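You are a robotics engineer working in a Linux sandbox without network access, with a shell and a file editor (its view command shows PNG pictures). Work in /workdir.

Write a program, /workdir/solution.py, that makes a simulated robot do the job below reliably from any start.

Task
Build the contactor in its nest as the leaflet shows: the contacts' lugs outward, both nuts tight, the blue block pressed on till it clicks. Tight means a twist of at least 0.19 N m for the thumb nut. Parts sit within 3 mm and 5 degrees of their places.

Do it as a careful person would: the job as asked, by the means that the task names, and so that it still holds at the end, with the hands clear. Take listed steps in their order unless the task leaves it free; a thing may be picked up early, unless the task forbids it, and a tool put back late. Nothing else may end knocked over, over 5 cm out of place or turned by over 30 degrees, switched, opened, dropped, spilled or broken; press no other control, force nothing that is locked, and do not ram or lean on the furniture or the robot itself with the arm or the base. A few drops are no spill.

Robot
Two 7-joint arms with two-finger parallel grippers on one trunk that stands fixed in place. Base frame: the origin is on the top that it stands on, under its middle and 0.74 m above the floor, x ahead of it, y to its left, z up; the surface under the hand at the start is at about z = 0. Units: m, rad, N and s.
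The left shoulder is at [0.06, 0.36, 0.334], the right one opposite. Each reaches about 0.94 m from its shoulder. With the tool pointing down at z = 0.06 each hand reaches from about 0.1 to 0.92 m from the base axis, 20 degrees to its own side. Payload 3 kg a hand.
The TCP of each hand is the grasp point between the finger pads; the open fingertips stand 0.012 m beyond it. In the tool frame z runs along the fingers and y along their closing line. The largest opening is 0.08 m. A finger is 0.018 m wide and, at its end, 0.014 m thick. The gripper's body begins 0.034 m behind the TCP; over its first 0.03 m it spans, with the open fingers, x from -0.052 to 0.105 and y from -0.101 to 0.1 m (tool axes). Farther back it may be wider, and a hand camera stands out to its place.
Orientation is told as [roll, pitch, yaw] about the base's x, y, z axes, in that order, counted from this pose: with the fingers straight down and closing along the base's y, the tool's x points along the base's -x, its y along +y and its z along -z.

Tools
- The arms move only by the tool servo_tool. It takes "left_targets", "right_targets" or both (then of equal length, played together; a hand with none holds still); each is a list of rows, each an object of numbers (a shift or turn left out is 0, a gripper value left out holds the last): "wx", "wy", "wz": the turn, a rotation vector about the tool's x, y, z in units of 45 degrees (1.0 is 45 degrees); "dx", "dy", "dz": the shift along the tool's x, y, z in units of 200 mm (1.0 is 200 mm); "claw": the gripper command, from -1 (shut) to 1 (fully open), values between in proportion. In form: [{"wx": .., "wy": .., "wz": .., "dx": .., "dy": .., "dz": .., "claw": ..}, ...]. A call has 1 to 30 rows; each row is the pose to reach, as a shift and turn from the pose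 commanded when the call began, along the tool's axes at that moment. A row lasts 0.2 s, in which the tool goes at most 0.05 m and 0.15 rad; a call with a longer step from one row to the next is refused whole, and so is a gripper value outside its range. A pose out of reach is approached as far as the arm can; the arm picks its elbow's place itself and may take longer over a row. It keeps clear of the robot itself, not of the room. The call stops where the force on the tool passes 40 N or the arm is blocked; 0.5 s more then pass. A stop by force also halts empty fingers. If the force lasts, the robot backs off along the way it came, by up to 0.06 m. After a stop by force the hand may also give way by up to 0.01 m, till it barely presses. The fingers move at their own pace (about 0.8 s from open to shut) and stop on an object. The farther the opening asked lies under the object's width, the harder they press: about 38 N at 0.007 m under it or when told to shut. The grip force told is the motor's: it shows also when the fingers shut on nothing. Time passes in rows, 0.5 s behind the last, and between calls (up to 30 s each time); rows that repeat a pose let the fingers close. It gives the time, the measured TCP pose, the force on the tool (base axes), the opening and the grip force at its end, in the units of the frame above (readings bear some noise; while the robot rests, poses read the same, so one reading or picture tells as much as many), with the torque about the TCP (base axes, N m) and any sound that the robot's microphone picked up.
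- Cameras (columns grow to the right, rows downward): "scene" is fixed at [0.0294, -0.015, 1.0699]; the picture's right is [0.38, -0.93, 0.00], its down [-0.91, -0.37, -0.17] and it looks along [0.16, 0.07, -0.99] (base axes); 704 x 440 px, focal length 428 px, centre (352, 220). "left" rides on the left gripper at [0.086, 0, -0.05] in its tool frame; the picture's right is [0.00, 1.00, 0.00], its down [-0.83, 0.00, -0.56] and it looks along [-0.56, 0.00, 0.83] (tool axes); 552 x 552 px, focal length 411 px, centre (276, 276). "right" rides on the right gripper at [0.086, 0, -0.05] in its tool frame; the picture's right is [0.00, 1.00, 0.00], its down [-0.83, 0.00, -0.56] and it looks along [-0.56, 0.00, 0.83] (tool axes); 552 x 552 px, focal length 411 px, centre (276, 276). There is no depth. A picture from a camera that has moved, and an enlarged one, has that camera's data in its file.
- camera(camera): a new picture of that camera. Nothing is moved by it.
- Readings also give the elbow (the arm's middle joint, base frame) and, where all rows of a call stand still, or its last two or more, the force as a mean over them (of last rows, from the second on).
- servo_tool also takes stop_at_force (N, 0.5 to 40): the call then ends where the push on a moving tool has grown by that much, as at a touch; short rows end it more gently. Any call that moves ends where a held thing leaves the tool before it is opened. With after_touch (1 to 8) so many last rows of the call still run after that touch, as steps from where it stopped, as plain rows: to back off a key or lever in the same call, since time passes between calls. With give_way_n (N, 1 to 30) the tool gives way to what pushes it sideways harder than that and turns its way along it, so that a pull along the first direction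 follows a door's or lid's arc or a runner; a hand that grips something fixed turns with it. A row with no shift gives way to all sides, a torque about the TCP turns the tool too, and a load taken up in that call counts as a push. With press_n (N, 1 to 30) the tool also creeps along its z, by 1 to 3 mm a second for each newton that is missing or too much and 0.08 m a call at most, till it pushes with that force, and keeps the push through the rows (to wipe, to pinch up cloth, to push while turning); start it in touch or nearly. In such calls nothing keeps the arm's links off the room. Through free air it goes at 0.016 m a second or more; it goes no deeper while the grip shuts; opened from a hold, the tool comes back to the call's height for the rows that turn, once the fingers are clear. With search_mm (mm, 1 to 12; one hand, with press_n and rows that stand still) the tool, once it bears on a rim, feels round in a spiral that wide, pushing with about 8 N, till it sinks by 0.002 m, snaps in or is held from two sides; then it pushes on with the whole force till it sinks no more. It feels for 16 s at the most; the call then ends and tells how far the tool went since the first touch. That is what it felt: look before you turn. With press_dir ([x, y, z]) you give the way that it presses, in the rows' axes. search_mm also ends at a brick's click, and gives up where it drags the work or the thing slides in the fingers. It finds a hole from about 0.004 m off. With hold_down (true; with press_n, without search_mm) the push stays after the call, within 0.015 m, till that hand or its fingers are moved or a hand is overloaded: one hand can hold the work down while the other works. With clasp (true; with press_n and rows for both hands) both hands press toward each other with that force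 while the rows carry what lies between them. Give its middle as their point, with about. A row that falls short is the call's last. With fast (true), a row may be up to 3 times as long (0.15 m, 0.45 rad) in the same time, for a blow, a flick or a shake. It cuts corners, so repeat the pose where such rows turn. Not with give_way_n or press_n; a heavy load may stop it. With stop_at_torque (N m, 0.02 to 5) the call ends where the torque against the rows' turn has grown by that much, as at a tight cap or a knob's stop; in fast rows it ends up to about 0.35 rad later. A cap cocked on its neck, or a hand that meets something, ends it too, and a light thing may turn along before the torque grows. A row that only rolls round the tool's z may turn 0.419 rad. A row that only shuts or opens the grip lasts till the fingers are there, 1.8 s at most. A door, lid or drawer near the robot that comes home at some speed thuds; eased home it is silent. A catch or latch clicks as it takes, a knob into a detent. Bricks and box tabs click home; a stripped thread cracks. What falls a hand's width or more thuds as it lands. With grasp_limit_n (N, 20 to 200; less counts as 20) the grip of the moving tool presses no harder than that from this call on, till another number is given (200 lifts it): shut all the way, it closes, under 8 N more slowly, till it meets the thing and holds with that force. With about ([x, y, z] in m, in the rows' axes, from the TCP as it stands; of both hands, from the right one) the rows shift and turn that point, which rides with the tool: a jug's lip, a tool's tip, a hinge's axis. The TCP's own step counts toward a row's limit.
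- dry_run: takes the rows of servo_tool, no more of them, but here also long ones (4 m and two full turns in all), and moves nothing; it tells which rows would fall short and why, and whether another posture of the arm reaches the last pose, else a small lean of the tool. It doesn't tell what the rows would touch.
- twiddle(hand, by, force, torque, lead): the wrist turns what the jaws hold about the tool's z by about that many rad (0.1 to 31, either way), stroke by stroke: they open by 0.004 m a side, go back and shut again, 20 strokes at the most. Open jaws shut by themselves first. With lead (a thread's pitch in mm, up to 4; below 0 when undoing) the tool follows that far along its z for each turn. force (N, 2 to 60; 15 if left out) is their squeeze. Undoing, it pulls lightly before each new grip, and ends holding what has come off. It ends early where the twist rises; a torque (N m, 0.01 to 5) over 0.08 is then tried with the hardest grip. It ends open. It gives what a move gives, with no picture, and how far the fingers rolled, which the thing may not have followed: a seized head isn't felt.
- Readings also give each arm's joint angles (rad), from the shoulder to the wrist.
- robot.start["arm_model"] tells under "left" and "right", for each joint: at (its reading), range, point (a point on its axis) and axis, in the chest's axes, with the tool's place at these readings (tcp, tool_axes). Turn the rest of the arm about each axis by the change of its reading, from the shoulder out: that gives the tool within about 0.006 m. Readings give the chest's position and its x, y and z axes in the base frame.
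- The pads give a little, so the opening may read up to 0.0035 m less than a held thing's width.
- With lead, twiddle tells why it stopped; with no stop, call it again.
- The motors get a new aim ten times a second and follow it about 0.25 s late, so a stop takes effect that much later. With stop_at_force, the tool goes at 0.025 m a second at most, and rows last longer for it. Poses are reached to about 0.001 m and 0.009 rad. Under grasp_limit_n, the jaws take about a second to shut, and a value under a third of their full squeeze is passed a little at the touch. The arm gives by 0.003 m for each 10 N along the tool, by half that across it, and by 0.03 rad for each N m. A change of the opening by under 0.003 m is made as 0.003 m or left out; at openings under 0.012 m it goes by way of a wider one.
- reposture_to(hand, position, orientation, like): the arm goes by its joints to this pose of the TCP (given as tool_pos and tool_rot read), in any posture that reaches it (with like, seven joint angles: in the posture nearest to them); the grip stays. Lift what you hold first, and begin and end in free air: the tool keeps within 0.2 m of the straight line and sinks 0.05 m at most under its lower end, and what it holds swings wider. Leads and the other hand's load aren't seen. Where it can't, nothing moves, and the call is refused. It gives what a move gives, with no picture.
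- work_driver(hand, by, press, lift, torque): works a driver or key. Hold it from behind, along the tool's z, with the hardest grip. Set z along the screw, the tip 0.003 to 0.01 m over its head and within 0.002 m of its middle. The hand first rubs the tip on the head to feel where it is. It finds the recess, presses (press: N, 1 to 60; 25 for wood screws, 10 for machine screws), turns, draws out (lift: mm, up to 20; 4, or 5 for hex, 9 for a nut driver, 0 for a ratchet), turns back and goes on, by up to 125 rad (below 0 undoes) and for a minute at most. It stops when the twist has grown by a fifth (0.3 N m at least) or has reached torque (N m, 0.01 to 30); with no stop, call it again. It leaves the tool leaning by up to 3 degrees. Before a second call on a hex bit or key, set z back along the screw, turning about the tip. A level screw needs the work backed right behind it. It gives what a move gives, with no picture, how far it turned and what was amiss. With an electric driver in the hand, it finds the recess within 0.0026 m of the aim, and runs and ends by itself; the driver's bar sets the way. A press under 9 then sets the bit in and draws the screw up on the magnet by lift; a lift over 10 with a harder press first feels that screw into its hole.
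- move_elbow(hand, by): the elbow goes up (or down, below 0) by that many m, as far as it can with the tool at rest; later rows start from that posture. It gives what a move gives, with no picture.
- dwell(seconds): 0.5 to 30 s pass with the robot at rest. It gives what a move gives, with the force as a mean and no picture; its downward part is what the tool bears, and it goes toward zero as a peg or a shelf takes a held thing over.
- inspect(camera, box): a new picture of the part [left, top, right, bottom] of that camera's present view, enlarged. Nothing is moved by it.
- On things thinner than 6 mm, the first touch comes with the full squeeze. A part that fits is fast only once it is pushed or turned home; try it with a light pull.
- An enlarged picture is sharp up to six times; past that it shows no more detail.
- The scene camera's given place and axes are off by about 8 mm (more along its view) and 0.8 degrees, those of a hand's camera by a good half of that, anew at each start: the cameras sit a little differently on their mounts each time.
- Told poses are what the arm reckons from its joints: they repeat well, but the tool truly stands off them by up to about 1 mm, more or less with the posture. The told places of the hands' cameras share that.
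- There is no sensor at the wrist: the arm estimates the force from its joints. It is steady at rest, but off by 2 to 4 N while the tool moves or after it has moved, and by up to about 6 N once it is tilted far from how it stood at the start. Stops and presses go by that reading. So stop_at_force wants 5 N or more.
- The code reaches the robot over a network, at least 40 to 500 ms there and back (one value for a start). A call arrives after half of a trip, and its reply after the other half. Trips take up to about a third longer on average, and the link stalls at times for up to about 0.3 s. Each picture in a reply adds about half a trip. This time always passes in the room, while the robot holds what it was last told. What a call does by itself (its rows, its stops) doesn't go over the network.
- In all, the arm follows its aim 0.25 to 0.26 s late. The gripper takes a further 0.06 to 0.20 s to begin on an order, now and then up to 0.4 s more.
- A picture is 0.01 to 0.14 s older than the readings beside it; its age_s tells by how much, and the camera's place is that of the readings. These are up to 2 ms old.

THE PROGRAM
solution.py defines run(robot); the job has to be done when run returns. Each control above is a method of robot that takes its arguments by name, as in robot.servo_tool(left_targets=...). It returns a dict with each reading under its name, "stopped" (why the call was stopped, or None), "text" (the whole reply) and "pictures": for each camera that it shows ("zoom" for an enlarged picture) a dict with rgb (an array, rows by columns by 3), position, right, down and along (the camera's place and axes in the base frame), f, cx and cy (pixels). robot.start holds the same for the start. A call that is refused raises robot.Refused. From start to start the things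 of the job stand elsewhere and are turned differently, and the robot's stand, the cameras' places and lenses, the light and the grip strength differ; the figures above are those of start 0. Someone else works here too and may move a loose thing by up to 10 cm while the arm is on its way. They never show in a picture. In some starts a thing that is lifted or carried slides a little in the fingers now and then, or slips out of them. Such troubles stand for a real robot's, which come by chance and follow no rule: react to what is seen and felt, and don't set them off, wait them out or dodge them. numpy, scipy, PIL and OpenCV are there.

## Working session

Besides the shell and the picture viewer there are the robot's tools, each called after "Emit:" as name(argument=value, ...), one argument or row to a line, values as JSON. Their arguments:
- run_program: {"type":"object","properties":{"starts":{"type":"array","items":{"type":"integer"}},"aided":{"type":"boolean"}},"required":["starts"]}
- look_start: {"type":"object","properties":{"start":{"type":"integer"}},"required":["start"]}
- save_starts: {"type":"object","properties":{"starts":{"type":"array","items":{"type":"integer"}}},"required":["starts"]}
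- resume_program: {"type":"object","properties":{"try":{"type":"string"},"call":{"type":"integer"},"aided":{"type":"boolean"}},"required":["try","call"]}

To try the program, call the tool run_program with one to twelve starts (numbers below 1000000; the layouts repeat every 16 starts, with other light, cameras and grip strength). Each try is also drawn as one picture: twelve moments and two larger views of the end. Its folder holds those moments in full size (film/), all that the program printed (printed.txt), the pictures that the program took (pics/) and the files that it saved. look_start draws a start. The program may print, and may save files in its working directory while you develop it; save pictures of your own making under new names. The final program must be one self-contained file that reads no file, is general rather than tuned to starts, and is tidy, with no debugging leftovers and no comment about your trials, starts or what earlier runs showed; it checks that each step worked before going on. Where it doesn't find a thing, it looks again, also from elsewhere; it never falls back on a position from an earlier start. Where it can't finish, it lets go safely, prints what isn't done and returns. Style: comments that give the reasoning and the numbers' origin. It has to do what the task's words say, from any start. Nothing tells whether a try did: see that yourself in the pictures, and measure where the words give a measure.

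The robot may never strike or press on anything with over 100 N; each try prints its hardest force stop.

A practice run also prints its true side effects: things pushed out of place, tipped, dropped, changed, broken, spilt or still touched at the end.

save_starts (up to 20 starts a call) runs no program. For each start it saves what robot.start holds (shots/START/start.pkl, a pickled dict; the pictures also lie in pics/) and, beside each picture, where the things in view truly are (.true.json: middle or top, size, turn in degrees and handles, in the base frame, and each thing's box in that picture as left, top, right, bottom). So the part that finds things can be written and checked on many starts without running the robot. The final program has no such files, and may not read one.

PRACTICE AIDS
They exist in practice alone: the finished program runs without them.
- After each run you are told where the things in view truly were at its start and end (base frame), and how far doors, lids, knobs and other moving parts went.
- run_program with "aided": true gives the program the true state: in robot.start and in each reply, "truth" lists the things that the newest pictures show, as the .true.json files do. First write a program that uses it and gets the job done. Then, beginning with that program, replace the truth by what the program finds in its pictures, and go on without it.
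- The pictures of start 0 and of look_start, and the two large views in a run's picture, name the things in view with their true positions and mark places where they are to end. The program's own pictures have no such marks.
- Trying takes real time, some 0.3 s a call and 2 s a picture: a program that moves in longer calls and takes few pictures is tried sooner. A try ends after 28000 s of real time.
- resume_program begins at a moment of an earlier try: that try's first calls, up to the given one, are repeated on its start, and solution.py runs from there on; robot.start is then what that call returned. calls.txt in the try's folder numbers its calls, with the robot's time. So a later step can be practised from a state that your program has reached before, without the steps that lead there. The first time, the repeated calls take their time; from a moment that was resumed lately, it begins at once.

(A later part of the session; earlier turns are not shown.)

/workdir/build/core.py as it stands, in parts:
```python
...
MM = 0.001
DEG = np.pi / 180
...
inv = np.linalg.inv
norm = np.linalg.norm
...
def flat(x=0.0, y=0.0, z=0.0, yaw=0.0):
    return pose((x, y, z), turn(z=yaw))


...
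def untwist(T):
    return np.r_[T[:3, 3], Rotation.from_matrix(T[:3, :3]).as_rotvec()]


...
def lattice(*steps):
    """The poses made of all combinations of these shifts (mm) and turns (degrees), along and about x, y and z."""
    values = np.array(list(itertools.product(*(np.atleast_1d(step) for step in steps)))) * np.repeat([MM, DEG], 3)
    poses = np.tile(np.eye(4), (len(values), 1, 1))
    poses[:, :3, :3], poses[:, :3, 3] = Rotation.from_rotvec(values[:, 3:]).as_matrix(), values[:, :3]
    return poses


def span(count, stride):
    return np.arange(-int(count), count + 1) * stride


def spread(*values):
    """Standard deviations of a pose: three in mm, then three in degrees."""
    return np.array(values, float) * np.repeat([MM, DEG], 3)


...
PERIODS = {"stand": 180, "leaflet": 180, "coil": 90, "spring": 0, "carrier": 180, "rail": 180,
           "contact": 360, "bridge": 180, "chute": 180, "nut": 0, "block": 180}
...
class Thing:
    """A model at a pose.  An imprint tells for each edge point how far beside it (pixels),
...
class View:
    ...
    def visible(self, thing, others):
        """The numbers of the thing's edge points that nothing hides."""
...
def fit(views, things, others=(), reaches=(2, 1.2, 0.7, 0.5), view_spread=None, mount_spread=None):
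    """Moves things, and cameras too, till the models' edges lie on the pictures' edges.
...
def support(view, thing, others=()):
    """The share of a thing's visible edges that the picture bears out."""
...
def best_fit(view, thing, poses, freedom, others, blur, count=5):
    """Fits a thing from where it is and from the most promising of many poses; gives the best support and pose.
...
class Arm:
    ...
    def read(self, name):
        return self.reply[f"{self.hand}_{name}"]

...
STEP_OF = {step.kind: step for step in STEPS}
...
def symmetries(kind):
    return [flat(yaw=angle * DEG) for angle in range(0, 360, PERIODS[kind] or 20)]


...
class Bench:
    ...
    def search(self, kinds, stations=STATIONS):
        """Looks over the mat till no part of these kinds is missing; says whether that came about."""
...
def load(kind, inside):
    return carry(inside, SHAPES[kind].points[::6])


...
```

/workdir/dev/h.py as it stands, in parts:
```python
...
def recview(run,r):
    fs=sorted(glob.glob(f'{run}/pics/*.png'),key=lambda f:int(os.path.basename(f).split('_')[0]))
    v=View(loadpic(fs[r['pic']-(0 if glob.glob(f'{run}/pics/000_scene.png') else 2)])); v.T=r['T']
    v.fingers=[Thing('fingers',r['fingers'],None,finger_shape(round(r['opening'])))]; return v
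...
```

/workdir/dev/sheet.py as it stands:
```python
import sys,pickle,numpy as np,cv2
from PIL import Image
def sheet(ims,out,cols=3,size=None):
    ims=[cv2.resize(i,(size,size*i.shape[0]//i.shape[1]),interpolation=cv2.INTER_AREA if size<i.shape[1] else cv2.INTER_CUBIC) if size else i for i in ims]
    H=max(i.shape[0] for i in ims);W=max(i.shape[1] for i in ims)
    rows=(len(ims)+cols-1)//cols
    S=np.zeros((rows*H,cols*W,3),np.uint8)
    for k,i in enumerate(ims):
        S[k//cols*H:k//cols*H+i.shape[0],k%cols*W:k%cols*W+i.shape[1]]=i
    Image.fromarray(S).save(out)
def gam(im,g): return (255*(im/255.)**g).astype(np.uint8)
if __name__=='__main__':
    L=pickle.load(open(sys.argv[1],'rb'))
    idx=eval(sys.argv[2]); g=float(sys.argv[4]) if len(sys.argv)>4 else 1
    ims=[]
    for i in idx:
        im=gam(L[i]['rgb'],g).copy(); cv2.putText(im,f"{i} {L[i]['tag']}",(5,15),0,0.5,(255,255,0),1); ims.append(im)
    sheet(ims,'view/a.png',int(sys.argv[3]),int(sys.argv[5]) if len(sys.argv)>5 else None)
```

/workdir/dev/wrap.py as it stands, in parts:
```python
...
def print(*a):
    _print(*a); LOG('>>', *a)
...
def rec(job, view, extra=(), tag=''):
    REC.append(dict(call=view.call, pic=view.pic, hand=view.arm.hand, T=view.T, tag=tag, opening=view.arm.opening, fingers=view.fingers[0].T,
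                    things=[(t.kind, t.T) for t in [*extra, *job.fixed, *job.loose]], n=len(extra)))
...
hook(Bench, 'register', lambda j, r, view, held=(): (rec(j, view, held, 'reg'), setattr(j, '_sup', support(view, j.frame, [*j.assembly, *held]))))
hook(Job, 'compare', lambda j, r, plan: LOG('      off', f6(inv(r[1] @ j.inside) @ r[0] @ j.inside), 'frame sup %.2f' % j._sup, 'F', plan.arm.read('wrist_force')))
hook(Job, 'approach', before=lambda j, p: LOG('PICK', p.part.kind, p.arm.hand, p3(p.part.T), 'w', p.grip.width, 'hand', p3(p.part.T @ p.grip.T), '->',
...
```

View /workdir/view/a.png

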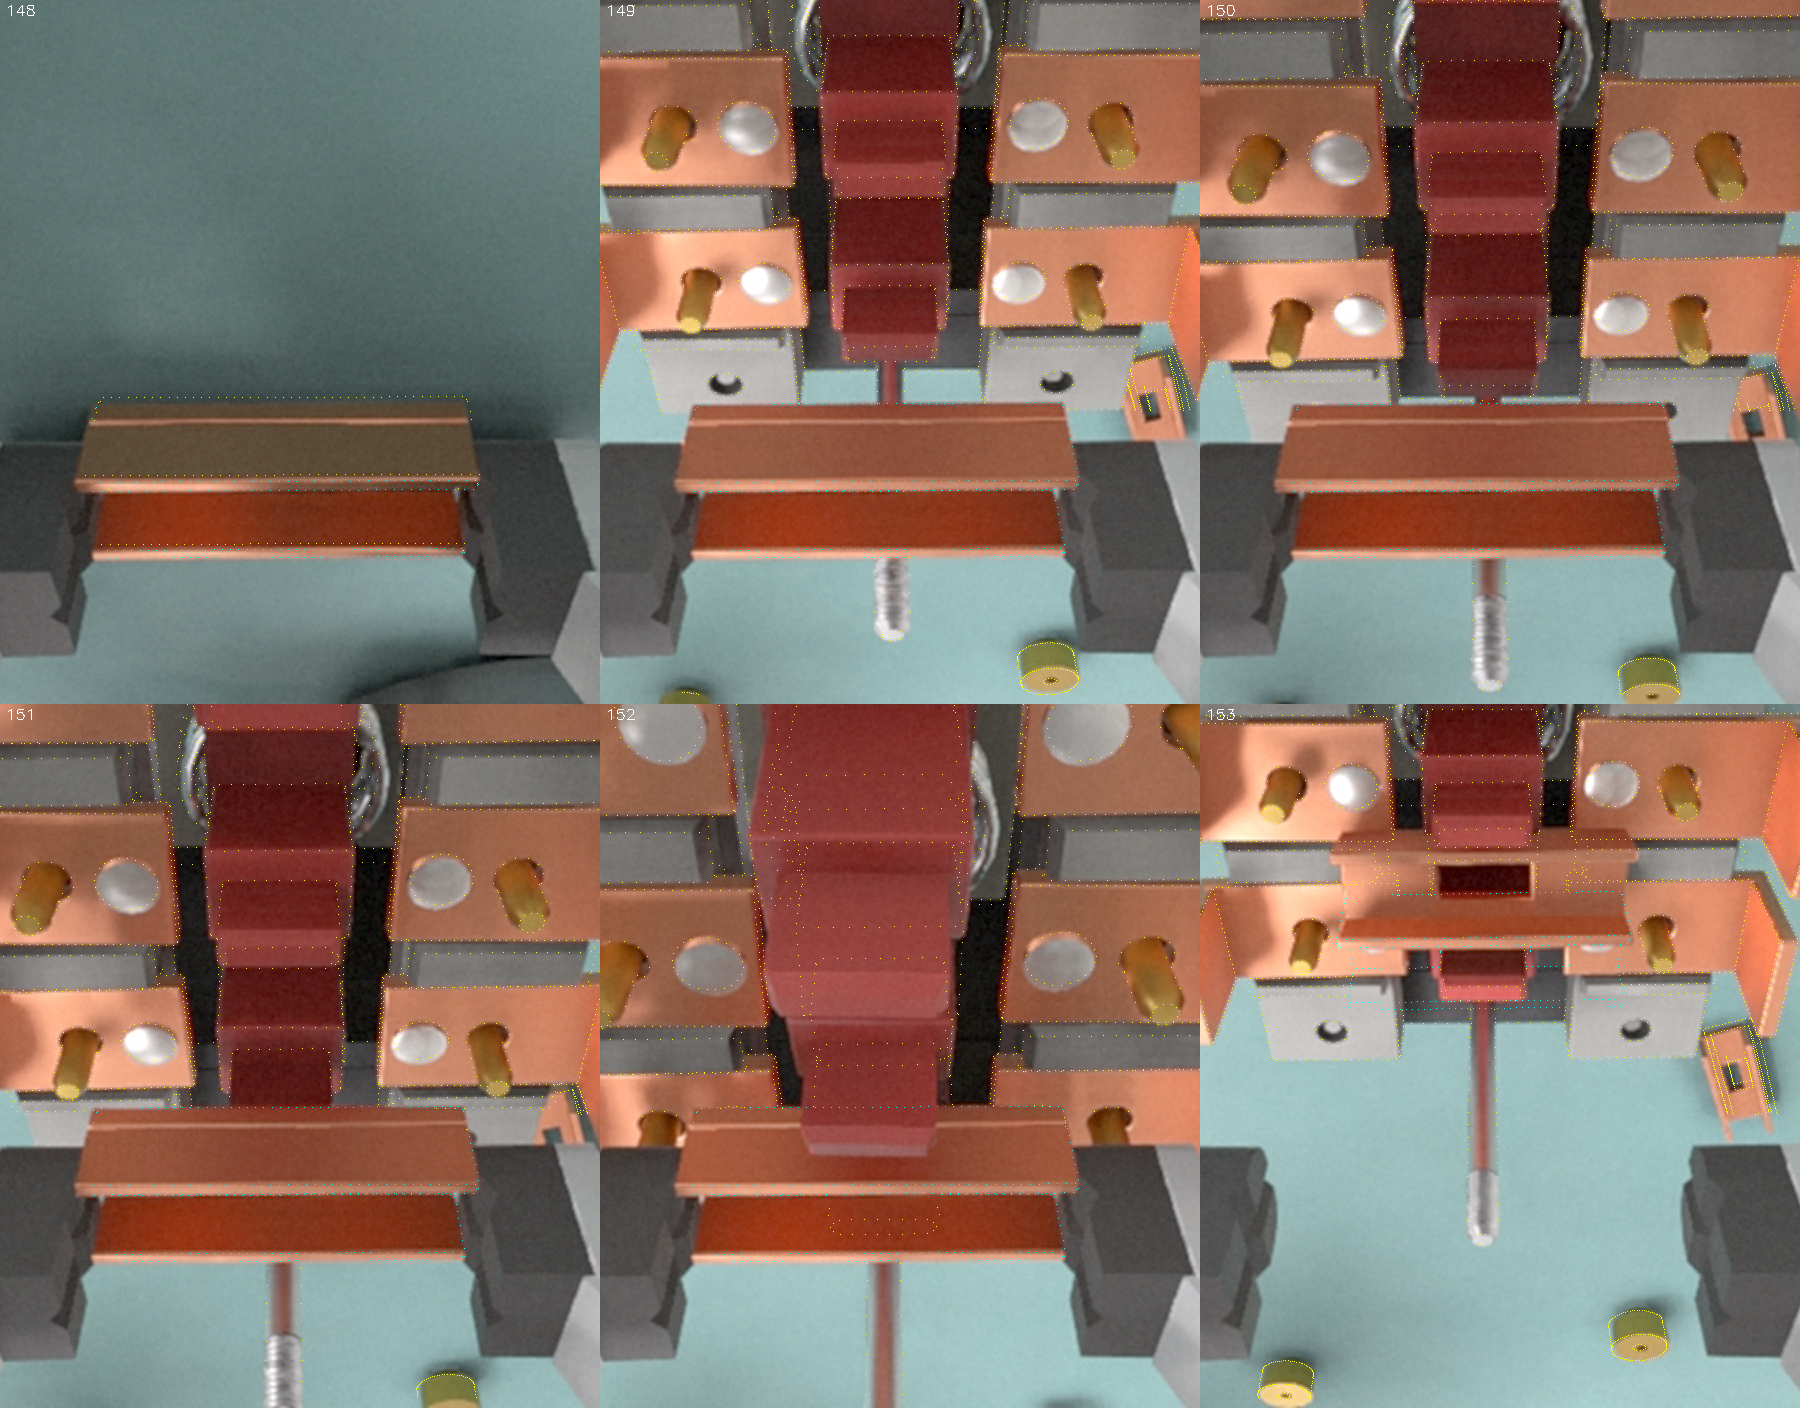

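```bash
cd /workdir && ls runs/024_start14/pics | sed -n '290,300p'; cat > dev/t_car.py <<'EOF'
exec(open('/workdir/dev/h.py').read())
for run in sorted(glob.glob('/workdir/runs/024_*')):
    REC=pickle.load(open(run+'/rec.pkl','rb')); out=[]
    for r in REC:
        if r['tag']=='held' and r['things'][0][0]=='bridge':
            th=[Thing(*t) for t in r['things']]
            car=[t for t in th if t.kind=='carrier' and t.T[2,3]>0.03]
            if not car or norm(th[0].T[:2,3]-car[0].T[:2,3])>0.05: continue
            v=recview(run,r); c=car[0]; fr=[t for t in th if t.kind=='frame'][0]
            rel=inv(fr.T)@th[0].T
            s=support(v,c,[t for t in th if t is not c])
            b=Thing('bridge',th[0].T); fit([v],{b:spread(2,2,2,1,1,1)},th[1:],(0.8,0.6,0.5,0.4))
            d=(inv(v.fingers[0].T)@b.T-inv(v.fingers[0].T)@th[0].T)[:3,3]*1e3
            out.append(f"pic {r['pic']} x {rel[0,3]*1e3:.0f} h {rel[2,3]*1e3-82.9:.0f} car {s:.2f} n {len(v.visible(c,[t for t in th if t is not c]))} refit {d.round(1)} open {r['opening']:.0f}")
    print(run[-10:]); print('\n'.join(out[:16] if '14' not in run[-3:] else out[:6]))
EOF
python3 dev/t_car.py
```

```text
522_left.png
524_left.json
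524_left.png
527_left.json
527_left.png
531_left.json
531_left.png
535_left.json
535_left.png
540_left.json
540_left.png
024_start1
pic 135 x -28 h 25 car 0.82 n 483 refit [-0.1  0.1 -0.1] open 46
pic 136 x -31 h 19 car 0.82 n 444 refit [-0.   0.1 -0. ] open 46
pic 137 x -30 h 15 car 0.85 n 411 refit [0.1 0.1 0.1] open 46
pic 138 x -29 h 2 car 0.86 n 357 refit [0.1 0.1 0.1] open 46
pic 143 x 1 h 28 car 0.66 n 274 refit [ 0.6 -0.   0.1] open 46
pic 144 x -0 h 20 car 0.74 n 212 refit [ 0.4 -0.  -0. ] open 46
pic 145 x -0 h 15 car 0.76 n 182 refit [ 0.7 -0.   0.1] open 46
pic 146 x -0 h 2 car 0.77 n 200 refit [ 0.4 -0.  -0.2] open 46
pic 156 x 34 h 26 car 0.73 n 222 refit [0.5 0.1 0.4] open 46
pic 157 x 30 h 19 car 0.72 n 195 refit [0.4 0.1 0.5] open 46
pic 158 x 30 h 14 car 0.78 n 173 refit [0.2 0.  0.2] open 46
pic 159 x 31 h 1 car 0.75 n 149 refit [ 0.2 -0.   0.2] open 46
24_start14
pic 149 x -31 h 26 car 0.73 n 434 refit [-0.2 -0.  -0.1] open 45
pic 150 x -30 h 20 car 0.71 n 418 refit [-0.3 -0.1 -0.2] open 45
pic 151 x -29 h 15 car 0.80 n 385 refit [0.4 0.1 0.3] open 45
pic 152 x -28 h 1 car 0.19 n 326 refit [0.6 0.1 0.4] open 45
pic 157 x 0 h 28 car 0.60 n 276 refit [ 0.3 -0.   0.2] open 45
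pic 158 x 0 h 19 car 0.65 n 233 refit [ 0.6 -0.1  0.4] open 45
024_start3
pic 142 x -0 h 26 car 0.79 n 349 refit [ 0.1 -0.   0.1] open 45
pic 143 x 0 h 19 car 0.73 n 314 refit [ 0.1 -0.   0.1] open 45
pic 144 x 1 h 13 car 0.65 n 309 refit [-0.  0.  0.] open 45
pic 145 x 0 h 2 car 0.80 n 299 refit [ 0.2 -0.1  0.2] open 45
pic 153 x -32 h 26 car 0.89 n 394 refit [-0.   0.1 -0.1] open 45
pic 154 x -29 h 19 car 0.87 n 371 refit [-0.1  0.1 -0. ] open 45
pic 155 x -29 h 14 car 0.85 n 354 refit [-0.1  0.  -0.1] open 45
pic 156 x -29 h 14 car 0.87 n 350 refit [0.1 0.1 0.1] open 45
pic 157 x -29 h 3 car 0.82 n 321 refit [-0. -0. -0.] open 45
pic 165 x 28 h 26 car 0.83 n 317 refit [-0.1  0.1 -0.3] open 45
pic 166 x 31 h 19 car 0.85 n 288 refit [ 0.3  0.1 -0.1] open 45
pic 167 x 30 h 15 car 0.82 n 260 refit [0.5 0.1 0.1] open 45
pic 168 x 31 h 1 car 0.81 n 215 refit [0.4 0.  0. ] open 45
024_start4
pic 132 x -29 h 25 car 0.80 n 257 refit [ 0.4 -0.   0.3] open 45
pic 133 x -30 h 20 car 0.82 n 237 refit [ 0.4 -0.1  0.2] open 45
pic 134 x -31 h 14 car 0.84 n 251 refit [-1.5  0.7 -1.1] open 45
pic 135 x -30 h 14 car 0.81 n 256 refit [-0.4  0.1 -0.4] open 45
pic 136 x -31 h 1 car 0.79 n 230 refit [-0.6  0.2 -0.5] open 45
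pic 140 x 1 h 26 car 0.82 n 291 refit [0.4 0.  0.3] open 45
pic 141 x -0 h 20 car 0.85 n 233 refit [0.4 0.  0.3] open 45
pic 142 x -0 h 14 car 0.85 n 190 refit [ 0.2 -0.1  0.1] open 45
pic 143 x -0 h 2 car 0.84 n 192 refit [-0.1  0.1 -0.2] open 45
pic 148 x 31 h 24 car 0.75 n 218 refit [ 0.1 -0.1  0. ] open 45
pic 149 x 30 h 19 car 0.72 n 185 refit [-0.  -0.2 -0.1] open 45
pic 150 x 30 h 15 car 0.80 n 167 refit [-0.  -0.3 -0.1] open 45
pic 151 x 30 h 1 car 0.75 n 144 refit [-0.2 -0.  -0.2] open 45
024_start5
pic 163 x -1 h 25 car 0.81 n 347 refit [-0.  -0.2  0. ] open 45
pic 164 x 1 h 20 car 0.73 n 290 refit [ 0.2 -0.2  0.1] open 45
pic 165 x 1 h 14 car 0.70 n 282 refit [ 0.  -0.   0.1] open 45
pic 166 x 0 h 2 car 0.81 n 282 refit [-0.1 -0.3 -0. ] open 45
pic 170 x 30 h 26 car 0.78 n 242 refit [0.1 0.1 0. ] open 45
pic 171 x 31 h 20 car 0.77 n 224 refit [0.3 0.1 0.1] open 45
pic 172 x 31 h 14 car 0.80 n 213 refit [0.2 0.  0.1] open 45
pic 173 x 31 h 1 car 0.82 n 170 refit [0.2 0.  0.1] open 45
pic 181 x -35 h 30 car 0.86 n 290 refit [-0.7  0.1 -0.5] open 45
pic 182 x -30 h 19 car 0.85 n 257 refit [-0.1  0.2 -0.1] open 45
pic 183 x -29 h 15 car 0.88 n 275 refit [0.3 0.1 0.2] open 45
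pic 184 x -30 h 1 car 0.89 n 207 refit [0.2 0.2 0.1] open 45
024_start6
pic 149 x -34 h 26 car 0.81 n 451 refit [-0.2 -0.  -0.1] open 45
pic 150 x -29 h 19 car 0.79 n 473 refit [-0.1 -0.1 -0.1] open 45
pic 151 x -30 h 14 car 0.82 n 412 refit [-0.1 -0.  -0. ] open 45
pic 152 x -30 h 2 car 0.82 n 370 refit [0.2 0.  0.2] open 45
pic 165 x -1 h 26 car 0.67 n 329 refit [0.3 0.1 0.2] open 45
pic 166 x 0 h 19 car 0.62 n 290 refit [0.4 0.  0.2] open 45
pic 167 x 1 h 15 car 0.76 n 262 refit [ 0.6 -0.   0.5] open 45
pic 168 x 0 h 1 car 0.75 n 238 refit [0.6 0.  0.5] open 45
pic 176 x 30 h 26 car 0.76 n 320 refit [-0.9  0.5 -0.5] open 45
pic 177 x 30 h 19 car 0.74 n 277 refit [-0.6  0.3 -0.3] open 45
pic 178 x 30 h 15 car 0.74 n 253 refit [ 0.9 -0.2  0.6] open 45
pic 179 x 31 h 9 car 0.77 n 228 refit [0.1 0.2 0.1] open 45
pic 180 x 30 h 14 car 0.81 n 263 refit [ 0.7 -0.3  0.4] open 45
pic 181 x 31 h 9 car 0.79 n 227 refit [-0.   0.1  0. ] open 45
pic 182 x 30 h 15 car 0.82 n 255 refit [ 0.3 -0.2  0.2] open 45
pic 183 x 29 h 14 car 0.80 n 256 refit [ 0.6 -0.3  0.3] open 45
024_start7
pic 147 x 29 h 25 car 0.86 n 448 refit [ 0. -0.  0.] open 45
pic 148 x 30 h 19 car 0.84 n 427 refit [ 0.2 -0.   0.1] open 45
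pic 149 x 30 h 14 car 0.85 n 407 refit [ 0.2 -0.1  0.1] open 45
pic 150 x 30 h 2 car 0.83 n 365 refit [-0.1 -0.  -0.1] open 45
pic 154 x -33 h 25 car 0.84 n 391 refit [-0.2 -0.  -0.1] open 45
pic 155 x -29 h 19 car 0.85 n 383 refit [-0. -0.  0.] open 45
pic 156 x -30 h 14 car 0.85 n 353 refit [ 0. -0.  0.] open 45
pic 157 x -30 h 1 car 0.87 n 298 refit [ 0.5 -0.1  0.3] open 45
pic 161 x 1 h 27 car 0.85 n 219 refit [ 0.6  0.  -0.4] open 15
pic 162 x 1 h 20 car 0.86 n 177 refit [-0.4  0.  -0.3] open 15
pic 163 x 0 h 13 car 0.88 n 134 refit [ 0.3  0.1 -0.1] open 15
pic 164 x 0 h 11 car 0.93 n 111 refit [ 0.2  0.1 -0.1] open 15
pic 165 x 0 h 14 car 0.88 n 143 refit [ 0.1  0.1 -0. ] open 15
pic 166 x -0 h 14 car 0.83 n 143 refit [ 0.   0.1 -0. ] open 15
pic 167 x -0 h 7 car 0.86 n 99 refit [-0.2  0.1 -0.1] open 15
024_start8
pic 148 x -27 h 27 car 0.78 n 245 refit [ 0.5 -0.2  0.3] open 45
pic 149 x -31 h 19 car 0.78 n 237 refit [ 0.6 -0.2  0.4] open 45
pic 150 x -31 h 14 car 0.75 n 263 refit [ 0.5 -0.2  0.4] open 45
pic 151 x -30 h 1 car 0.76 n 255 refit [ 0.6 -0.2  0.4] open 45
pic 159 x 2 h 28 car 0.66 n 354 refit [0.3 0.  0.2] open 45
pic 160 x 0 h 19 car 0.68 n 315 refit [ 0.  -0.1  0. ] open 45
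pic 161 x 0 h 14 car 0.74 n 308 refit [ 0.8 -0.1  0.6] open 45
pic 162 x -0 h 1 car 0.76 n 253 refit [ 0.3 -0.1  0.3] open 45
pic 170 x 34 h 26 car 0.70 n 218 refit [0.1 0.  0.1] open 45
pic 171 x 31 h 19 car 0.75 n 189 refit [0. 0. 0.] open 45
pic 172 x 30 h 14 car 0.74 n 188 refit [0.1 0.1 0.1] open 45
pic 173 x 31 h 1 car 0.69 n 154 refit [-0.1  0.  -0.1] open 45
```

```bash
cd /workdir && cat > dev/t_bias.py <<'EOF'
import re,glob,sys,numpy as np,collections
rows=collections.defaultdict(list)
ENTRY=dict(coil=34,spring=6,carrier=5,rail=8,contact=12,bridge=11.5,chute=44,nut=12,block=7)
for f in sorted(g for p in sys.argv[1:] for g in glob.glob(f'/workdir/runs/{p}_*/dev.log')):
    cur=None
    for l in open(f):
        m=re.search(r'PICK (\w+) (\w+) \(.*?\) (-?\d+)d.* w ([\d.]+) hand \(.*?\) (-?\d+)d.*drop (\S+)',l)
        if m:
            cur=None if m[6]=='None' else dict(kind=m[1],w=m[4],rel=np.radians(int(m[5])-int(m[3])),drop=float(m[6])*1e3,prev=None,run=f.split('/')[-2]); continue
        m=re.search(r'^ *(\d+) +off (\S+) (\S+) (\S+)',l)
        if m and cur:
            x,y,z=map(float,m.groups()[1:]); c,s=np.cos(cur['rel']),np.sin(cur['rel']); v=np.array([c*x+s*y,-s*x+c*y,z])
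            e=ENTRY[cur['kind']]
            if cur['prev'] is not None and cur['prev'][2]>e+0.8 and cur['prev'][2]<e+4.2 and z<e+0.6:
                ok=z<cur['drop']+{'nut':7,'block':2.5}.get(cur['kind'],1.5)
                rows[cur['kind'],cur['w']].append((ok,cur['prev'],v,cur['run'],m[1]))
            cur['prev']=v
for k,r in sorted(rows.items()):
    ok=np.array([x[2] for x in r if x[0]]); bad=[x for x in r if not x[0]]
    if len(ok): print(k,'ok',len(ok),'bad',len(bad),'after mean',ok.mean(0).round(2),'sd',ok.std(0).round(2))
    bad=[x for x in bad if not (k[0]=='bridge' and x[3]=='024_start14') and not (k[0]=='nut' and x[2][2]>11.2 or k[0]=='nut' and x[3] in('024_start4','024_start5'))]
    if bad: print('    bad:',' '.join('(%.1f %.1f %.0f)'%tuple(x[2]) for x in bad[:24]))
EOF
python3 dev/t_bias.py 020 024
```

```text
('block', '32') ok 1 bad 0 after mean [-0.6  0.3  0.9] sd [0. 0. 0.]
('bridge', '15.8') ok 1 bad 9 after mean [-0.  -0.3  7.3] sd [0. 0. 0.]
    bad: (0.6 -0.1 11)
('bridge', '45.8') ok 25 bad 25 after mean [-0.25 -0.01  1.19] sd [0.48 0.34 0.55]
    bad: (-0.9 -1.1 10) (-0.6 -0.4 10) (-0.7 0.8 9) (-1.3 -0.1 9) (0.3 0.2 10)
('carrier', '17.8') ok 11 bad 0 after mean [0.09 0.06 0.05] sd [0.35 0.26 0.07]
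('chute', '49.9') ok 7 bad 1 after mean [ 0.24 -0.26  0.41] sd [0.4  0.23 0.2 ]
    bad: (0.5 -0.2 33)
('coil', '42') ok 13 bad 22 after mean [-0.06  0.15 -0.02] sd [0.35 0.35 0.1 ]
    bad: (0.3 -0.2 34) (0.5 -0.4 34) (0.5 -0.6 34) (-0.8 0.4 34) (0.0 0.3 34) (0.3 0.1 34) (-0.1 0.1 34) (-1.1 0.2 34) (-0.3 0.1 34) (-0.2 -0.1 34) (0.5 -0.1 34) (-1.4 -0.0 34) (-0.8 -0.3 34) (1.3 0.2 34) (-1.2 -0.8 34) (-0.4 0.2 34) (0.5 0.6 34) (0.8 0.7 34) (0.3 0.9 34) (0.3 0.7 34) (1.5 0.4 34) (-1.4 0.2 34)
('contact', '2.9') ok 64 bad 6 after mean [-0.4   0.03  1.2 ] sd [0.37 0.29 0.44]
    bad: (-0.1 0.1 5) (-0.1 0.1 3) (-0.2 -0.3 3) (-0.3 -0.2 3) (0.2 -0.1 10) (-0.4 -0.1 3)
('nut', '24.4') ok 11 bad 16 after mean [-0.25 -0.17  4.92] sd [1.3  0.39 0.6 ]
    bad: (0.1 -0.4 11) (0.1 -0.6 11) (1.1 -0.4 11) (-0.8 0.2 10) (0.9 0.7 11) (3.6 -5.5 9)
('rail', '65') ok 22 bad 0 after mean [0.08 0.03 0.15] sd [0.24 0.37 0.23]
('spring', '31.6') ok 12 bad 4 after mean [-0.02 -0.08  0.04] sd [0.78 0.35 0.51]
    bad: (-0.5 0.4 4) (0.4 0.3 4) (-0.4 0.1 4) (-0.5 -0.2 4)
```

```bash
cd /workdir && for f in runs/020_*/dev.log runs/024_*/dev.log runs/016_*/dev.log runs/017_*/dev.log; do python3 - $f <<'EOF'
import sys,re
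L=open(sys.argv[1]).read().splitlines(); pick=None;took=None; n=0
fr=[l for l in L if 'gauge left' in l]
for i,l in enumerate(L):
    if 'PICK' in l: pick=l
    if ' took ' in l: took=int(l.split()[0]); n+=1
    if 'servo_tool stopped' in l and 'left the tool' in l or 'slipped out' in l:
        rec=next((x for x in L[i:i+6] if 'RECOVER' in x),'')
        print(sys.argv[1][5:16],'lift#',n,'call+',int(l.split()[0])-(took or 0),re.search(r'row \d+',l)[0] if 'row' in l else '-',' '.join(pick.split()[2:5]),'MAT' if 'MAT' in pick else 'SEAT',rec[13:50],'frame',fr[0].split('frame')[1].split()[:2] if fr else '')
print('   ',sys.argv[1][5:16],'lifts',n)
EOF
done
```

```text
    020_start1/ lifts 4
020_start14 lift# 2 call+ 3 row 3 bridge right (197,211,0) MAT  frame ['297.9', '100.6']
    020_start14 lifts 2
    020_start3/ lifts 20
020_start4/ lift# 13 call+ 1 row 4 contact left (476,-120,0) MAT  frame ['301.3', '100.9']
    020_start4/ lifts 13
020_start5/ lift# 2 call+ 1 row 4 bridge left (402,-251,0) MAT  frame ['248.1', '-200.7']
    020_start5/ lifts 2
    020_start6/ lifts 8
    020_start7/ lifts 8
    020_start8/ lifts 21
    024_start1/ lifts 23
024_start14 lift# 4 call+ 2 row 4 rail right (324,375,0) MAT at (325,374,68) -87d tilt 15 gripping frame ['297.8', '100.5']
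024_start14 lift# 26 call+ 3 row 5 bridge left (439,3,0) SEAT at (434,4,154) 178d gripping False frame ['297.8', '100.5']
    024_start14 lifts 26
    024_start3/ lifts 26
    024_start4/ lifts 30
024_start5/ lift# 19 call+ 6 row 3 contact right (241,-658,-0) MAT  frame ['248.0', '-200.7']
024_start5/ lift# 21 call+ 3 row 9 chute left (352,-70,0) MAT at (340,141,65) 0d gripping False frame ['248.0', '-200.7']
    024_start5/ lifts 37
024_start6/ lift# 5 call+ 3 row 5 carrier right (187,100,0) MAT at (160,142,54) -90d tilt 15 gripping frame ['301.1', '-1.2']
024_start6/ lift# 7 call+ 2 row 4 carrier left (150,136,10) MAT at (134,110,56) 60d tilt 50 gripping  frame ['301.1', '-1.2']
024_start6/ lift# 20 call+ 3 row 12 bridge left (472,-197,0) MAT at (424,-161,91) 126d tilt 15 grippin frame ['301.1', '-1.2']
    024_start6/ lifts 27
024_start7/ lift# 23 call+ 1 row 4 nut right (395,-75,-0) SEAT at (393,-73,58) -80d gripping False frame ['300.8', '48.7']
    024_start7/ lifts 26
    024_start8/ lifts 25
    016_start0/ lifts 3
    016_start2/ lifts 4
    017_start0/ lifts 25
    017_start2/ lifts 21
```

```bash
cd /workdir && cat > dev/t_sits.py <<'EOF'
exec(open('/workdir/dev/h.py').read())
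import collections
res=collections.defaultdict(list)
for run in sorted(glob.glob('/workdir/runs/024_*')):
    REC=pickle.load(open(run+'/rec.pkl','rb'))
    for r in REC:
        if r['tag']=='sits':
            th=[Thing(*t) for t in r['things']]; p=th[0]; fr=[t for t in th if t.kind=='frame'][0]
            others=[t for t in th[1:] if t.T[2,3]>0.005 or t.kind in('frame','nest')]
            seats=[fr.T@flat(x*MM,y*MM,z*MM,yaw*DEG)@tw for x,y,z,yaw in STEP_OF[p.kind].seats for tw in symmetries(p.kind)]
            seat=min(seats,key=lambda s:norm(untwist(inv(s)@p.T)/spread(1,1,1,3,3,3)))
            v=recview(run,r); out=[]
            for h in (0,2,3.5,6):
                t=Thing(p.kind,seat@flat(z=h*MM))
                s,T=best_fit(v,t,t.T@lattice(span(1,0.8),span(1,0.8),0,0,0,0),spread(0.6,0.6,0.1,0.7,0.7,2*bool(PERIODS[p.kind])),others,0.5,3)
                out.append(s)
                if h==0: off=untwist(inv(seat)@T)/spread(1,1,1,1,1,1)
            if p.kind!='nut' or r['opening']<33: res[p.kind].append((out,off,run[-8:],r['pic']))
for k,rs in res.items():
    a=np.array([r[0] for r in rs]); o=np.array([r[1] for r in rs])
    print(k,len(a),'sup mean',a.mean(0).round(2),'min0 %.2f'%a[:,0].min(),'max others',a[:,1:].max(0).round(2),'off max',abs(o).max(0).round(1))
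    for r in rs:
        if r[0][0]<0.6 or max(r[0][2:])>r[0][0]-0.1: print('     ',np.round(r[0],2),r[1].round(1),r[2],r[3])
EOF
python3 dev/t_sits.py
```

```text
coil 8 sup mean [0.83 0.8  0.56 0.39] min0 0.69 max others [0.86 0.62 0.5 ] off max [0.8 1.  0.1 1.1 0.6 0.8]
      [0.7  0.79 0.62 0.37] [ 0.6  0.5  0.1  1.1 -0.3  0.1] 4_start1 41
      [0.69 0.8  0.62 0.4 ] [-0.3  1.   0.1  0.9  0.3  0. ] 4_start6 44
spring 8 sup mean [0.64 0.62 0.57 0.55] min0 0.57 max others [0.66 0.64 0.6 ] off max [1.2 0.5 0.1 1.4 1.  0. ]
      [0.59 0.59 0.53 0.51] [-0.   0.5  0.  -1.4  0.4 -0. ] 4_start1 54
      [0.67 0.66 0.57 0.57] [-0.5  0.3 -0.  -1.3 -0.2 -0. ] _start14 64
      [0.66 0.6  0.64 0.6 ] [ 0.3 -0.1  0.  -0.5  0.   0. ] 4_start3 59
      [0.67 0.65 0.63 0.57] [ 0.1  0.1  0.1  0.1  1.  -0. ] 4_start5 60
      [0.57 0.54 0.53 0.54] [ 1.   0.  -0.  -0.1  0.1  0. ] 4_start6 53
      [0.62 0.63 0.58 0.55] [ 0.1  0.3  0.   0.1 -0.1 -0. ] 4_start7 70
carrier 8 sup mean [0.76 0.73 0.66 0.55] min0 0.70 max others [0.78 0.72 0.58] off max [0.6 0.5 0.1 0.3 0.3 0.6]
      [0.7  0.7  0.63 0.55] [ 0.1 -0.4  0.1  0.1 -0.1  0.4] 4_start1 65
      [0.71 0.7  0.67 0.56] [ 0.6 -0.   0.1  0.2 -0.1 -0.3] _start14 71
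      [0.71 0.66 0.63 0.54] [-0.  -0.2  0.1 -0.3  0.  -0.6] 4_start6 76
      [0.81 0.76 0.72 0.56] [ 0.4 -0.1  0.1  0.   0.2  0. ] 4_start7 77
      [0.76 0.74 0.67 0.58] [ 0.4 -0.   0.1 -0.1 -0.3  0.1] 4_start8 70
rail 16 sup mean [0.8  0.67 0.45 0.25] min0 0.75 max others [0.76 0.59 0.36] off max [0.5 0.6 0.3 0.8 0.1 0.2]
contact 49 sup mean [0.84 0.8  0.65 0.53] min0 0.71 max others [0.91 0.83 0.72] off max [1.2 0.9 0.1 1.1 1.3 1.5]
      [0.75 0.75 0.69 0.5 ] [ 0.1 -0.4  0.   0.8 -1.3  0.4] 4_start1 121
      [0.71 0.71 0.72 0.55] [-0.1 -0.8 -0.   1.1  1.3  0.1] _start14 98
      [0.85 0.82 0.78 0.66] [-0.5 -0.6  0.   0.4 -0.2 -0.9] _start14 99
      [0.82 0.79 0.77 0.56] [ 0.8 -0.   0.   0.5  0.3 -0. ] 4_start3 117
      [0.76 0.69 0.71 0.63] [-1.2  0.8  0.   0.2  0.4  0.1] 4_start4 114
      [0.87 0.9  0.83 0.71] [ 0.8  0.   0.   0.3 -0.3 -0.3] 4_start5 118
      [0.85 0.89 0.8  0.64] [ 1.   0.4  0.   0.4 -0.4  0.3] 4_start5 130
      [0.75 0.87 0.78 0.59] [-0.4 -0.5  0.1  0.3 -0.9 -1.3] 4_start8 112
bridge 23 sup mean [0.85 0.64 0.47 0.41] min0 0.33 max others [0.88 0.73 0.55] off max [0.8 1.2 0.1 0.9 1.2 1.3]
      [0.33 0.28 0.32 0.37] [-0.7  0.9  0.  -0.2 -1.2  0.6] _start14 153
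      [0.38 0.37 0.37 0.42] [ 0.1 -1.2  0.   0.7  0.2  0.5] _start14 154
chute 7 sup mean [0.9  0.81 0.58 0.5 ] min0 0.78 max others [0.85 0.66 0.51] off max [0.8 0.6 0.4 0.2 0.5 0.2]
nut 6 sup mean [0.94 0.82 0.57 0.2 ] min0 0.88 max others [0.94 0.63 0.27] off max [0.3 0.6 0.1 0.3 0.4 0. ]
block 1 sup mean [0.8  0.6  0.42 0.39] min0 0.80 max others [0.6  0.42 0.39] off max [1.6 0.6 0.1 0.  0.5 0.1]
```

```bash
cd /workdir && c(){ grep -B$3 -A$4 "$2" runs/$1/dev.log | head -$(( $3 + $4 + 1 )) | sed 's/\[servo_tool stopped: stopped in row \([0-9]*\) ([a-z]* hand): the force on the tool changed.*/[touch \1]/; s/  */ /g; s/frame sup//' | cut -c1-150; echo; }; c 024_start1 "met something" 4 5; c 024_start7 "met something" 4 5; c 024_start1 "spring is not" 3 6; c 024_start7 "askew" 38 1 | grep -v held; c 024_start7 "askew" 38 1 | grep held | cut -c1-60;  c 024_start8 "no clear way" 4 6; cat src/60_room.py
```

```text
 269 held 0.8 -0.2 -0.0 0.1 0.1 0.4 sup 0.83 open 63.8 pic 76
 274 checkpoint cpu 42
 275 PICK rail right (241,242,0) 30d w 65 hand (241,242,27) -60d -> (0,-30,66) -0d drop 0.0 rest 0 0
 280 [touch 3]
 280 >> Setback: the fingers met something over the rail
 280 RECOVER at (240,242,26) -60d gripping False
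 284 new rail (241,242,0) 30d rest 0 pic 79
 284 checkpoint cpu 43
 285 PICK rail right (241,242,0) 30d w 65 hand (241,242,27) -60d -> (0,-30,66) -0d drop 0.0 rest 0 0
 288 reconsider rail rest 0 pic 80

 280 SITS carrier 0.1 -0.1 0.5 0.0 0.3 -0.0 sup 0.83 pic 77
 280 checkpoint cpu 46
 281 PICK rail right (263,371,0) 90d w 65 hand (263,371,27) 0d -> (0,30,66) 0d drop 0.0 rest 0 0
 286 [touch 3]
 286 >> Setback: the fingers met something over the rail
 286 RECOVER at (262,374,27) 0d gripping False
 290 new rail (262,372,0) 90d rest 0 pic 79
 290 checkpoint cpu 47
 295 PICK rail left (418,392,-0) 20d w 65 hand (418,392,27) 110d -> (0,-30,66) 0d drop 0.0 rest 0 0
 298 gone rail (418,392,-0) 20d pic 80

 133 [dry] row 7 (row 7: the arm would meet the robot's body; short by 0.04 m and 0.0 rad; another posture
 134 [dry] row 7 (row 7: the arm would meet the robot's body; short by 0.04 m and 0.0 rad; another posture
 135 PICK spring right (69,-49,-0) -0d w 31.6 hand (69,-49,16) 180d -> (0,0,40) -40d drop 0.0 rest 0 0
 142 >> Setback: the spring is not to be seen in the fingers
 142 RECOVER at (71,-50,14) -180d gripping False
 146 new spring (71,-48,0) 0d rest 0 pic 45
 146 checkpoint cpu 30
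 147 [dry] row 9 (row 9: the arm would meet the robot's body; short by 0.032 m and 0.0 rad; another postur
 148 [dry] row 9 (row 9: the arm would meet the robot's body; short by 0.032 m and 0.0 rad; another postur
 149 [dry] row 9 (row 9: the arm would meet the robot's body; short by 0.032 m and 0.0 rad; another postur

 608 RECOVER at (393,-73,58) -80d gripping False
 611 new nut (393,-74,0) -0d rest 0 pic 181
 611 checkpoint cpu 79
 612 PICK nut right (393,-74,0) -0d w 24.4 hand (393,-74,18) -60d -> (58,-0,108) -100d drop 0.0 rest 0 0
 615 reconsider nut rest 0 pic 182
 619 took 0.2 -0.5 0.2 -0.0 0.1 -0.0 z 0.3 sup 0.94 open 23.8 pic 183
 623 off -0.1 -1.9 26.8 -0.1 0.2 0.1  0.68 F [0.7, 0.2, 0.5]
 625 off 0.1 0.0 19.3 0.4 -0.3 0.2  0.76 F [0.7, -0.1, -0.5]
 627 off 0.0 0.1 14.5 -0.4 -0.2 0.1  0.74 F [0.3, 0.9, -0.4]
 628 [touch 9]
 629 off -3.0 -5.9 9.1 0.1 0.2 0.2  0.00 F [0.8, 0.3, 0.3]
 631 off -7.6 -3.9 17.9 0.2 0.0 0.1  0.16 F [0.3, 0.6, 0.4]
 633 off -2.5 -0.8 11.5 -0.2 0.7 0.3  0.00 F [-8.7, -6.9, 6.1]
 635 off -2.7 0.7 12.1 -0.5 2.8 -7.5  0.00 F [-9.0, -3.5, 1.8]
 637 off 1.6 0.6 11.8 1.0 1.6 -5.9  0.03 F [-5.2, -2.1, 0.7]
 639 [touch 5]
 640 off 0.3 4.6 14.1 0.2 0.1 0.3  0.12 F [-6.6, -1.5, 2.0]
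 642 off 0.4 5.4 14.1 0.4 0.1 0.4  0.29 F [-5.9, -1.2, 0.6]
 644 off 0.4 3.1 17.9 4.2 0.5 5.1  0.22 F [-4.7, 9.3, 0.5]
 645 short -4.1 3.1 4.0 0.8 0.8 -0.2 at (306,108,135) -62d tilt 6 [0.644, 0.305, 0.456, 2.258, -0.379, 0.677, -0.668]
 646 short -4.1 3.0 3.9 0.8 0.8 -0.2 at (306,108,135) -62d tilt 6 [0.644, 0.305, 0.456, 2.26, -0.379, 0.677, -0.668]
 647 off 0.4 2.1 18.4 0.7 0.5 -0.2  0.36 F [-6.5, 11.5, 3.2]
 648 short -6.0 3.0 7.9 1.0 0.9 -0.2 at (305,107,135) -62d tilt 7 [0.653, 0.305, 0.45, 2.255, -0.393, 0.693, -0.653]
 649 short -6.3 2.7 7.6 0.8 0.9 -0.2 at (304,107,135) -62d tilt 7 [0.653, 0.307, 0.45, 2.255, -0.391, 0.693, -0.653]
 650 >> Setback: the nut hangs askew in the fingers
 650 RECOVER at (305,100,128) -62d tilt 8 gripping True

 608 >> Setback: the right arm stopped on its way: stopped i
 623 held 0.1 -0.5 0.1 -0.0 0.1 -0.0 sup 0.90 open 23.8 pic 
 625 held 0.0 -0.5 0.1 0.0 0.1 -0.0 sup 0.92 open 23.8 pic 1
 627 held -0.0 -0.5 0.1 0.0 0.0 -0.0 sup 0.90 open 23.8 pic 
 629 held 0.1 -0.5 -0.0 0.1 0.1 -0.0 sup 0.90 open 23.8 pic 
 631 held 0.1 -0.5 -0.0 0.2 0.2 -0.0 sup 0.90 open 23.8 pic 
 633 held 0.6 -0.5 -0.3 0.1 0.5 0.0 sup 0.57 open 23.6 pic 1
 635 held 1.1 -0.2 -0.3 -2.4 1.1 -7.6 sup 0.93 open 23.6 pic
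 637 held 2.0 -0.0 -1.2 -4.2 2.8 -13.1 sup 0.91 open 23.3 pi
 640 held 2.0 -0.0 -1.3 -4.1 2.8 -13.1 sup 0.84 open 23.3 pi
 642 held 2.0 -0.1 -1.3 -4.0 2.9 -13.1 sup 0.85 open 23.3 pi
 644 held 2.1 -0.3 -1.5 -2.1 6.1 -8.3 sup 0.90 open 23.2 pic
 647 held 2.4 -0.3 -1.2 -2.1 6.5 -8.3 sup 0.60 open 23.2 pic
 650 held 2.5 -0.4 -1.3 -2.2 10.3 -13.9 sup 0.95 open 23.2 p
 374 SITS contact -0.8 -0.1 0.6 0.1 1.6 -0.9 sup 0.77 pic 119
 374 checkpoint cpu 53
 375 PICK contact right (199,-99,-0) -151d w 2.9 hand (191,-85,24) -151d -> (-30,30,76) 180d drop 0.001 rest 0 0
 383 took -0.5 -0.6 0.5 -0.1 0.2 -0.2 z 0.6 sup 0.91 open 2.2 pic 121
 384 >> Setback: no clear way with the contact
 384 RECOVER at (191,-84,63) -151d gripping True
 389 held -0.8 -0.7 -2.7 0.6 0.1 -0.6 sup 0.87 open 1.9 pic 122
 391 [touch 5]
 395 checkpoint cpu 55
 396 PICK contact right (140,-40,0) -150d w 2.9 hand (132,-26,24) 30d -> (-30,-30,76) -0d drop 0.001 rest 0 0
 404 took -0.3 -0.6 -0.1 -0.0 0.2 0.2 z 0.1 sup 0.89 open 2.2 pic 125

# ------------------------------------------------------ room for the hands

PALM = np.vstack([skin(palm_model()[:6], 8), skin(palm_model()[6:], 20)])


@lru_cache(None)
def finger_skin(opening):
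    return skin(finger_model(opening), 3)


class Relief:
    """The height of all that stands on the mat, on a grid of 1 mm.

    What clears it at some pose also clears it all the way straight up from there.
    """
    FIRST, SIZE = np.array([-0.25, -0.9]), np.array([1150, 1800])
    # Side margins in mm for the fingers and for the rest of the hand: ample, fair, and the least.
    MARGINS = ((3, 12), (2, 7), (1, 4))

    def __init__(self, things):
        layers = []
        for thing in things:
            for hull in thing.shape.hulls:
                low, high = carry(thing.T, hull).reshape(2, -1, 3)
                steps = 30 if thing.kind == "leaflet" else 1
                for i in range(steps):
                    layers.append(np.vstack([low + (high - low) * k / steps for k in (i, i + 1)]))
        heights = np.zeros(self.SIZE[::-1], np.float32)
        for layer in sorted(layers, key=lambda layer: layer[:, 2].max()):
            fill(heights, [(layer[:, :2] - self.FIRST) / MM], float(layer[:, 2].max()))
        self.grown = {0: heights}

    def under(self, points, margin=0):
        if margin not in self.grown:
            kernel = disc(margin) if margin < 10 else np.ones((2 * margin - 3,) * 2, np.uint8)
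            self.grown[margin] = cv2.dilate(self.grown[0], kernel)
        cells = np.clip(np.round((points[..., :2] - self.FIRST) / MM).astype(int), 0, self.SIZE - 1)
        return self.grown[margin][cells[..., 1], cells[..., 0]]

    def gap(self, points, margin):
        return (points[..., 2] - self.under(points, margin)).min()

    def tightness(self, arm, T, opening):
        """0 where the hand has ample room, 2 where it has the least that will do, None where it has not."""
        fingers, palm = carry(T, finger_skin(round(opening))), carry(T, PALM)
        if self.gap(arm.undersides(T[None]), 45) < 0:
            return None
        level = None
        for i, (near, far) in reversed(list(enumerate(self.MARGINS))):
            if self.gap(fingers, near) < 0.5 * MM or self.gap(palm, far) < 0.7 * far * MM:
                break
            level = i
        return level

    def route(self, arm, start, goal, load=None):
        """Waypoints from start to goal: up, across as low as is safe, and down.  None where there is no way.

        load is points of a held part, in the hand's frame.
        """
        hand = np.vstack([finger_skin(WIDE)[::5], finger_skin(0)[::5], PALM[::3]] + ([] if load is None else [load]))
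        first, last = (Rotation.from_matrix(T[:3, :3]).as_euler("ZYX") for T in (start, goal))
        spin = wrap(last[0] - first[0])
        middle = (start[:2, 3] + goal[:2, 3]) / 2
        outward, ahead = unit(middle - arm.shoulder[:2]), unit((0.35, 0) - middle)
        for bow, sweep in itertools.product((0 * ahead, 0.06 * outward, 0.1 * ahead, 0.15 * outward, 0.2 * ahead,
                                             0.3 * outward), (spin, spin - np.copysign(2 * np.pi, spin))):
            count = int(max((norm(goal[:2, 3] - start[:2, 3]) + 3 * norm(bow)) / 0.04, abs(sweep) / 0.125,
                            norm(last[1:] - first[1:]) / 0.06)) + 2
            shares = np.linspace(0, 1, count)[:, None]
            angles = first + shares * np.r_[sweep, last[1:] - first[1:]]
            places = start[:2, 3] + shares * (goal[:2, 3] - start[:2, 3]) + np.sin(np.pi * shares) * bow
            across = [pose((*place, 0), axes) for place, axes in zip(places, Rotation.from_euler("ZYX", angles).as_matrix())]
            # The arm cuts corners by some 15 mm at full speed.
            safe = max(20 * MM - self.gap(np.array([carry(T, hand) for T in across]), 22),
                       10 * MM - self.gap(arm.undersides(np.array(across)), 45))
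            heights = np.maximum(safe, start[2, 3] + shares[:, 0] * (goal[2, 3] - start[2, 3]))
            across = [raised(T, z) for T, z in zip(across, heights)]
            way = [across[0], *across, across[-1], goal]
            # Where an end of the way is strained, or near a pillar, the rest of it may be as much so.
            strains, rooms = arm.strain([start, *way]), off_pillars(np.array([start, *way]), hand)
            if (safe < 0.5 and strains.max() <= max(0.93, *(strains[[0, -1]] + 0.025))
                    and rooms.min() >= min(0.005, *(rooms[[0, -1]] - 0.005))):
                return way
        return None


def thinned(way):
    """Enough of a route's waypoints for a dry run."""
    return way[1:-2:max(1, (len(way) + 2) // 6)] + way[-2:]
```

```bash
cd /workdir && cp -r src /tmp/src_024 && cat dev/ed.py && grep -n "class Trouble" -B2 -A6 src/10_geometry.py && sed -n 1,40p src/10_geometry.py
```

```text
import glob
def sub(old,new,count=1):
    hits=[f for f in sorted(glob.glob('/workdir/src/*.py'))+['/workdir/dev/wrap.py'] if old in open(f).read()]
    assert len(hits)==1,(len(hits),old[:80])
    s=open(hits[0]).read(); assert count==0 or s.count(old)==count,(s.count(old),old[:80])
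    open(hits[0],'w').write(s.replace(old,new))
def block(start,end,new):
    "replaces from start up to (not including) end"
    hits=[f for f in sorted(glob.glob('/workdir/src/*.py'))+['/workdir/dev/wrap.py'] if start in open(f).read()]
    assert len(hits)==1,(len(hits),start)
    s=open(hits[0]).read(); assert s.count(start)==1,start; i=s.index(start); j=s.index(end,i+len(start)) if end else len(s)
    open(hits[0],'w').write(s[:i]+new+s[j:])
26-
27-
28:class Trouble(Exception):
29-    """A step did not work; the text says what was seen or felt."""
30-
31-
32-# ---------------------------------------------------------------- geometry
33-
34-def turn(x=0.0, y=0.0, z=0.0):
"""Builds the contactor in its nest, in the leaflet's order.

The hand cameras do all the looking.  Every thing has a small solid model, and
the model's edges are fitted to the pictures: to find a part on the mat, to see
how it lies in the fingers, to see where its seat is, and to check that it sits.
Parts that cannot be taken straight to their seat (too near an arm's foot, the
leaflet or the frame, or too far off) are first fetched to a free spot.

Poses are 4 x 4 matrices in metres.  Models and grips are written in millimetres.
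"""
import itertools
from collections import Counter, namedtuple
from contextlib import suppress
from functools import cached_property, lru_cache

import cv2
import numpy as np
from scipy.optimize import least_squares
from scipy.spatial.transform import Rotation

MM = 0.001
DEG = np.pi / 180
BOTH = (-1, 1)
inv = np.linalg.inv
norm = np.linalg.norm


class Trouble(Exception):
    """A step did not work; the text says what was seen or felt."""


# ---------------------------------------------------------------- geometry

def turn(x=0.0, y=0.0, z=0.0):
    return Rotation.from_rotvec([x, y, z]).as_matrix()


def pose(place=(0, 0, 0), axes=np.eye(3)):
    T = np.eye(4)
    T[:3, :3], T[:3, 3] = axes, place
```

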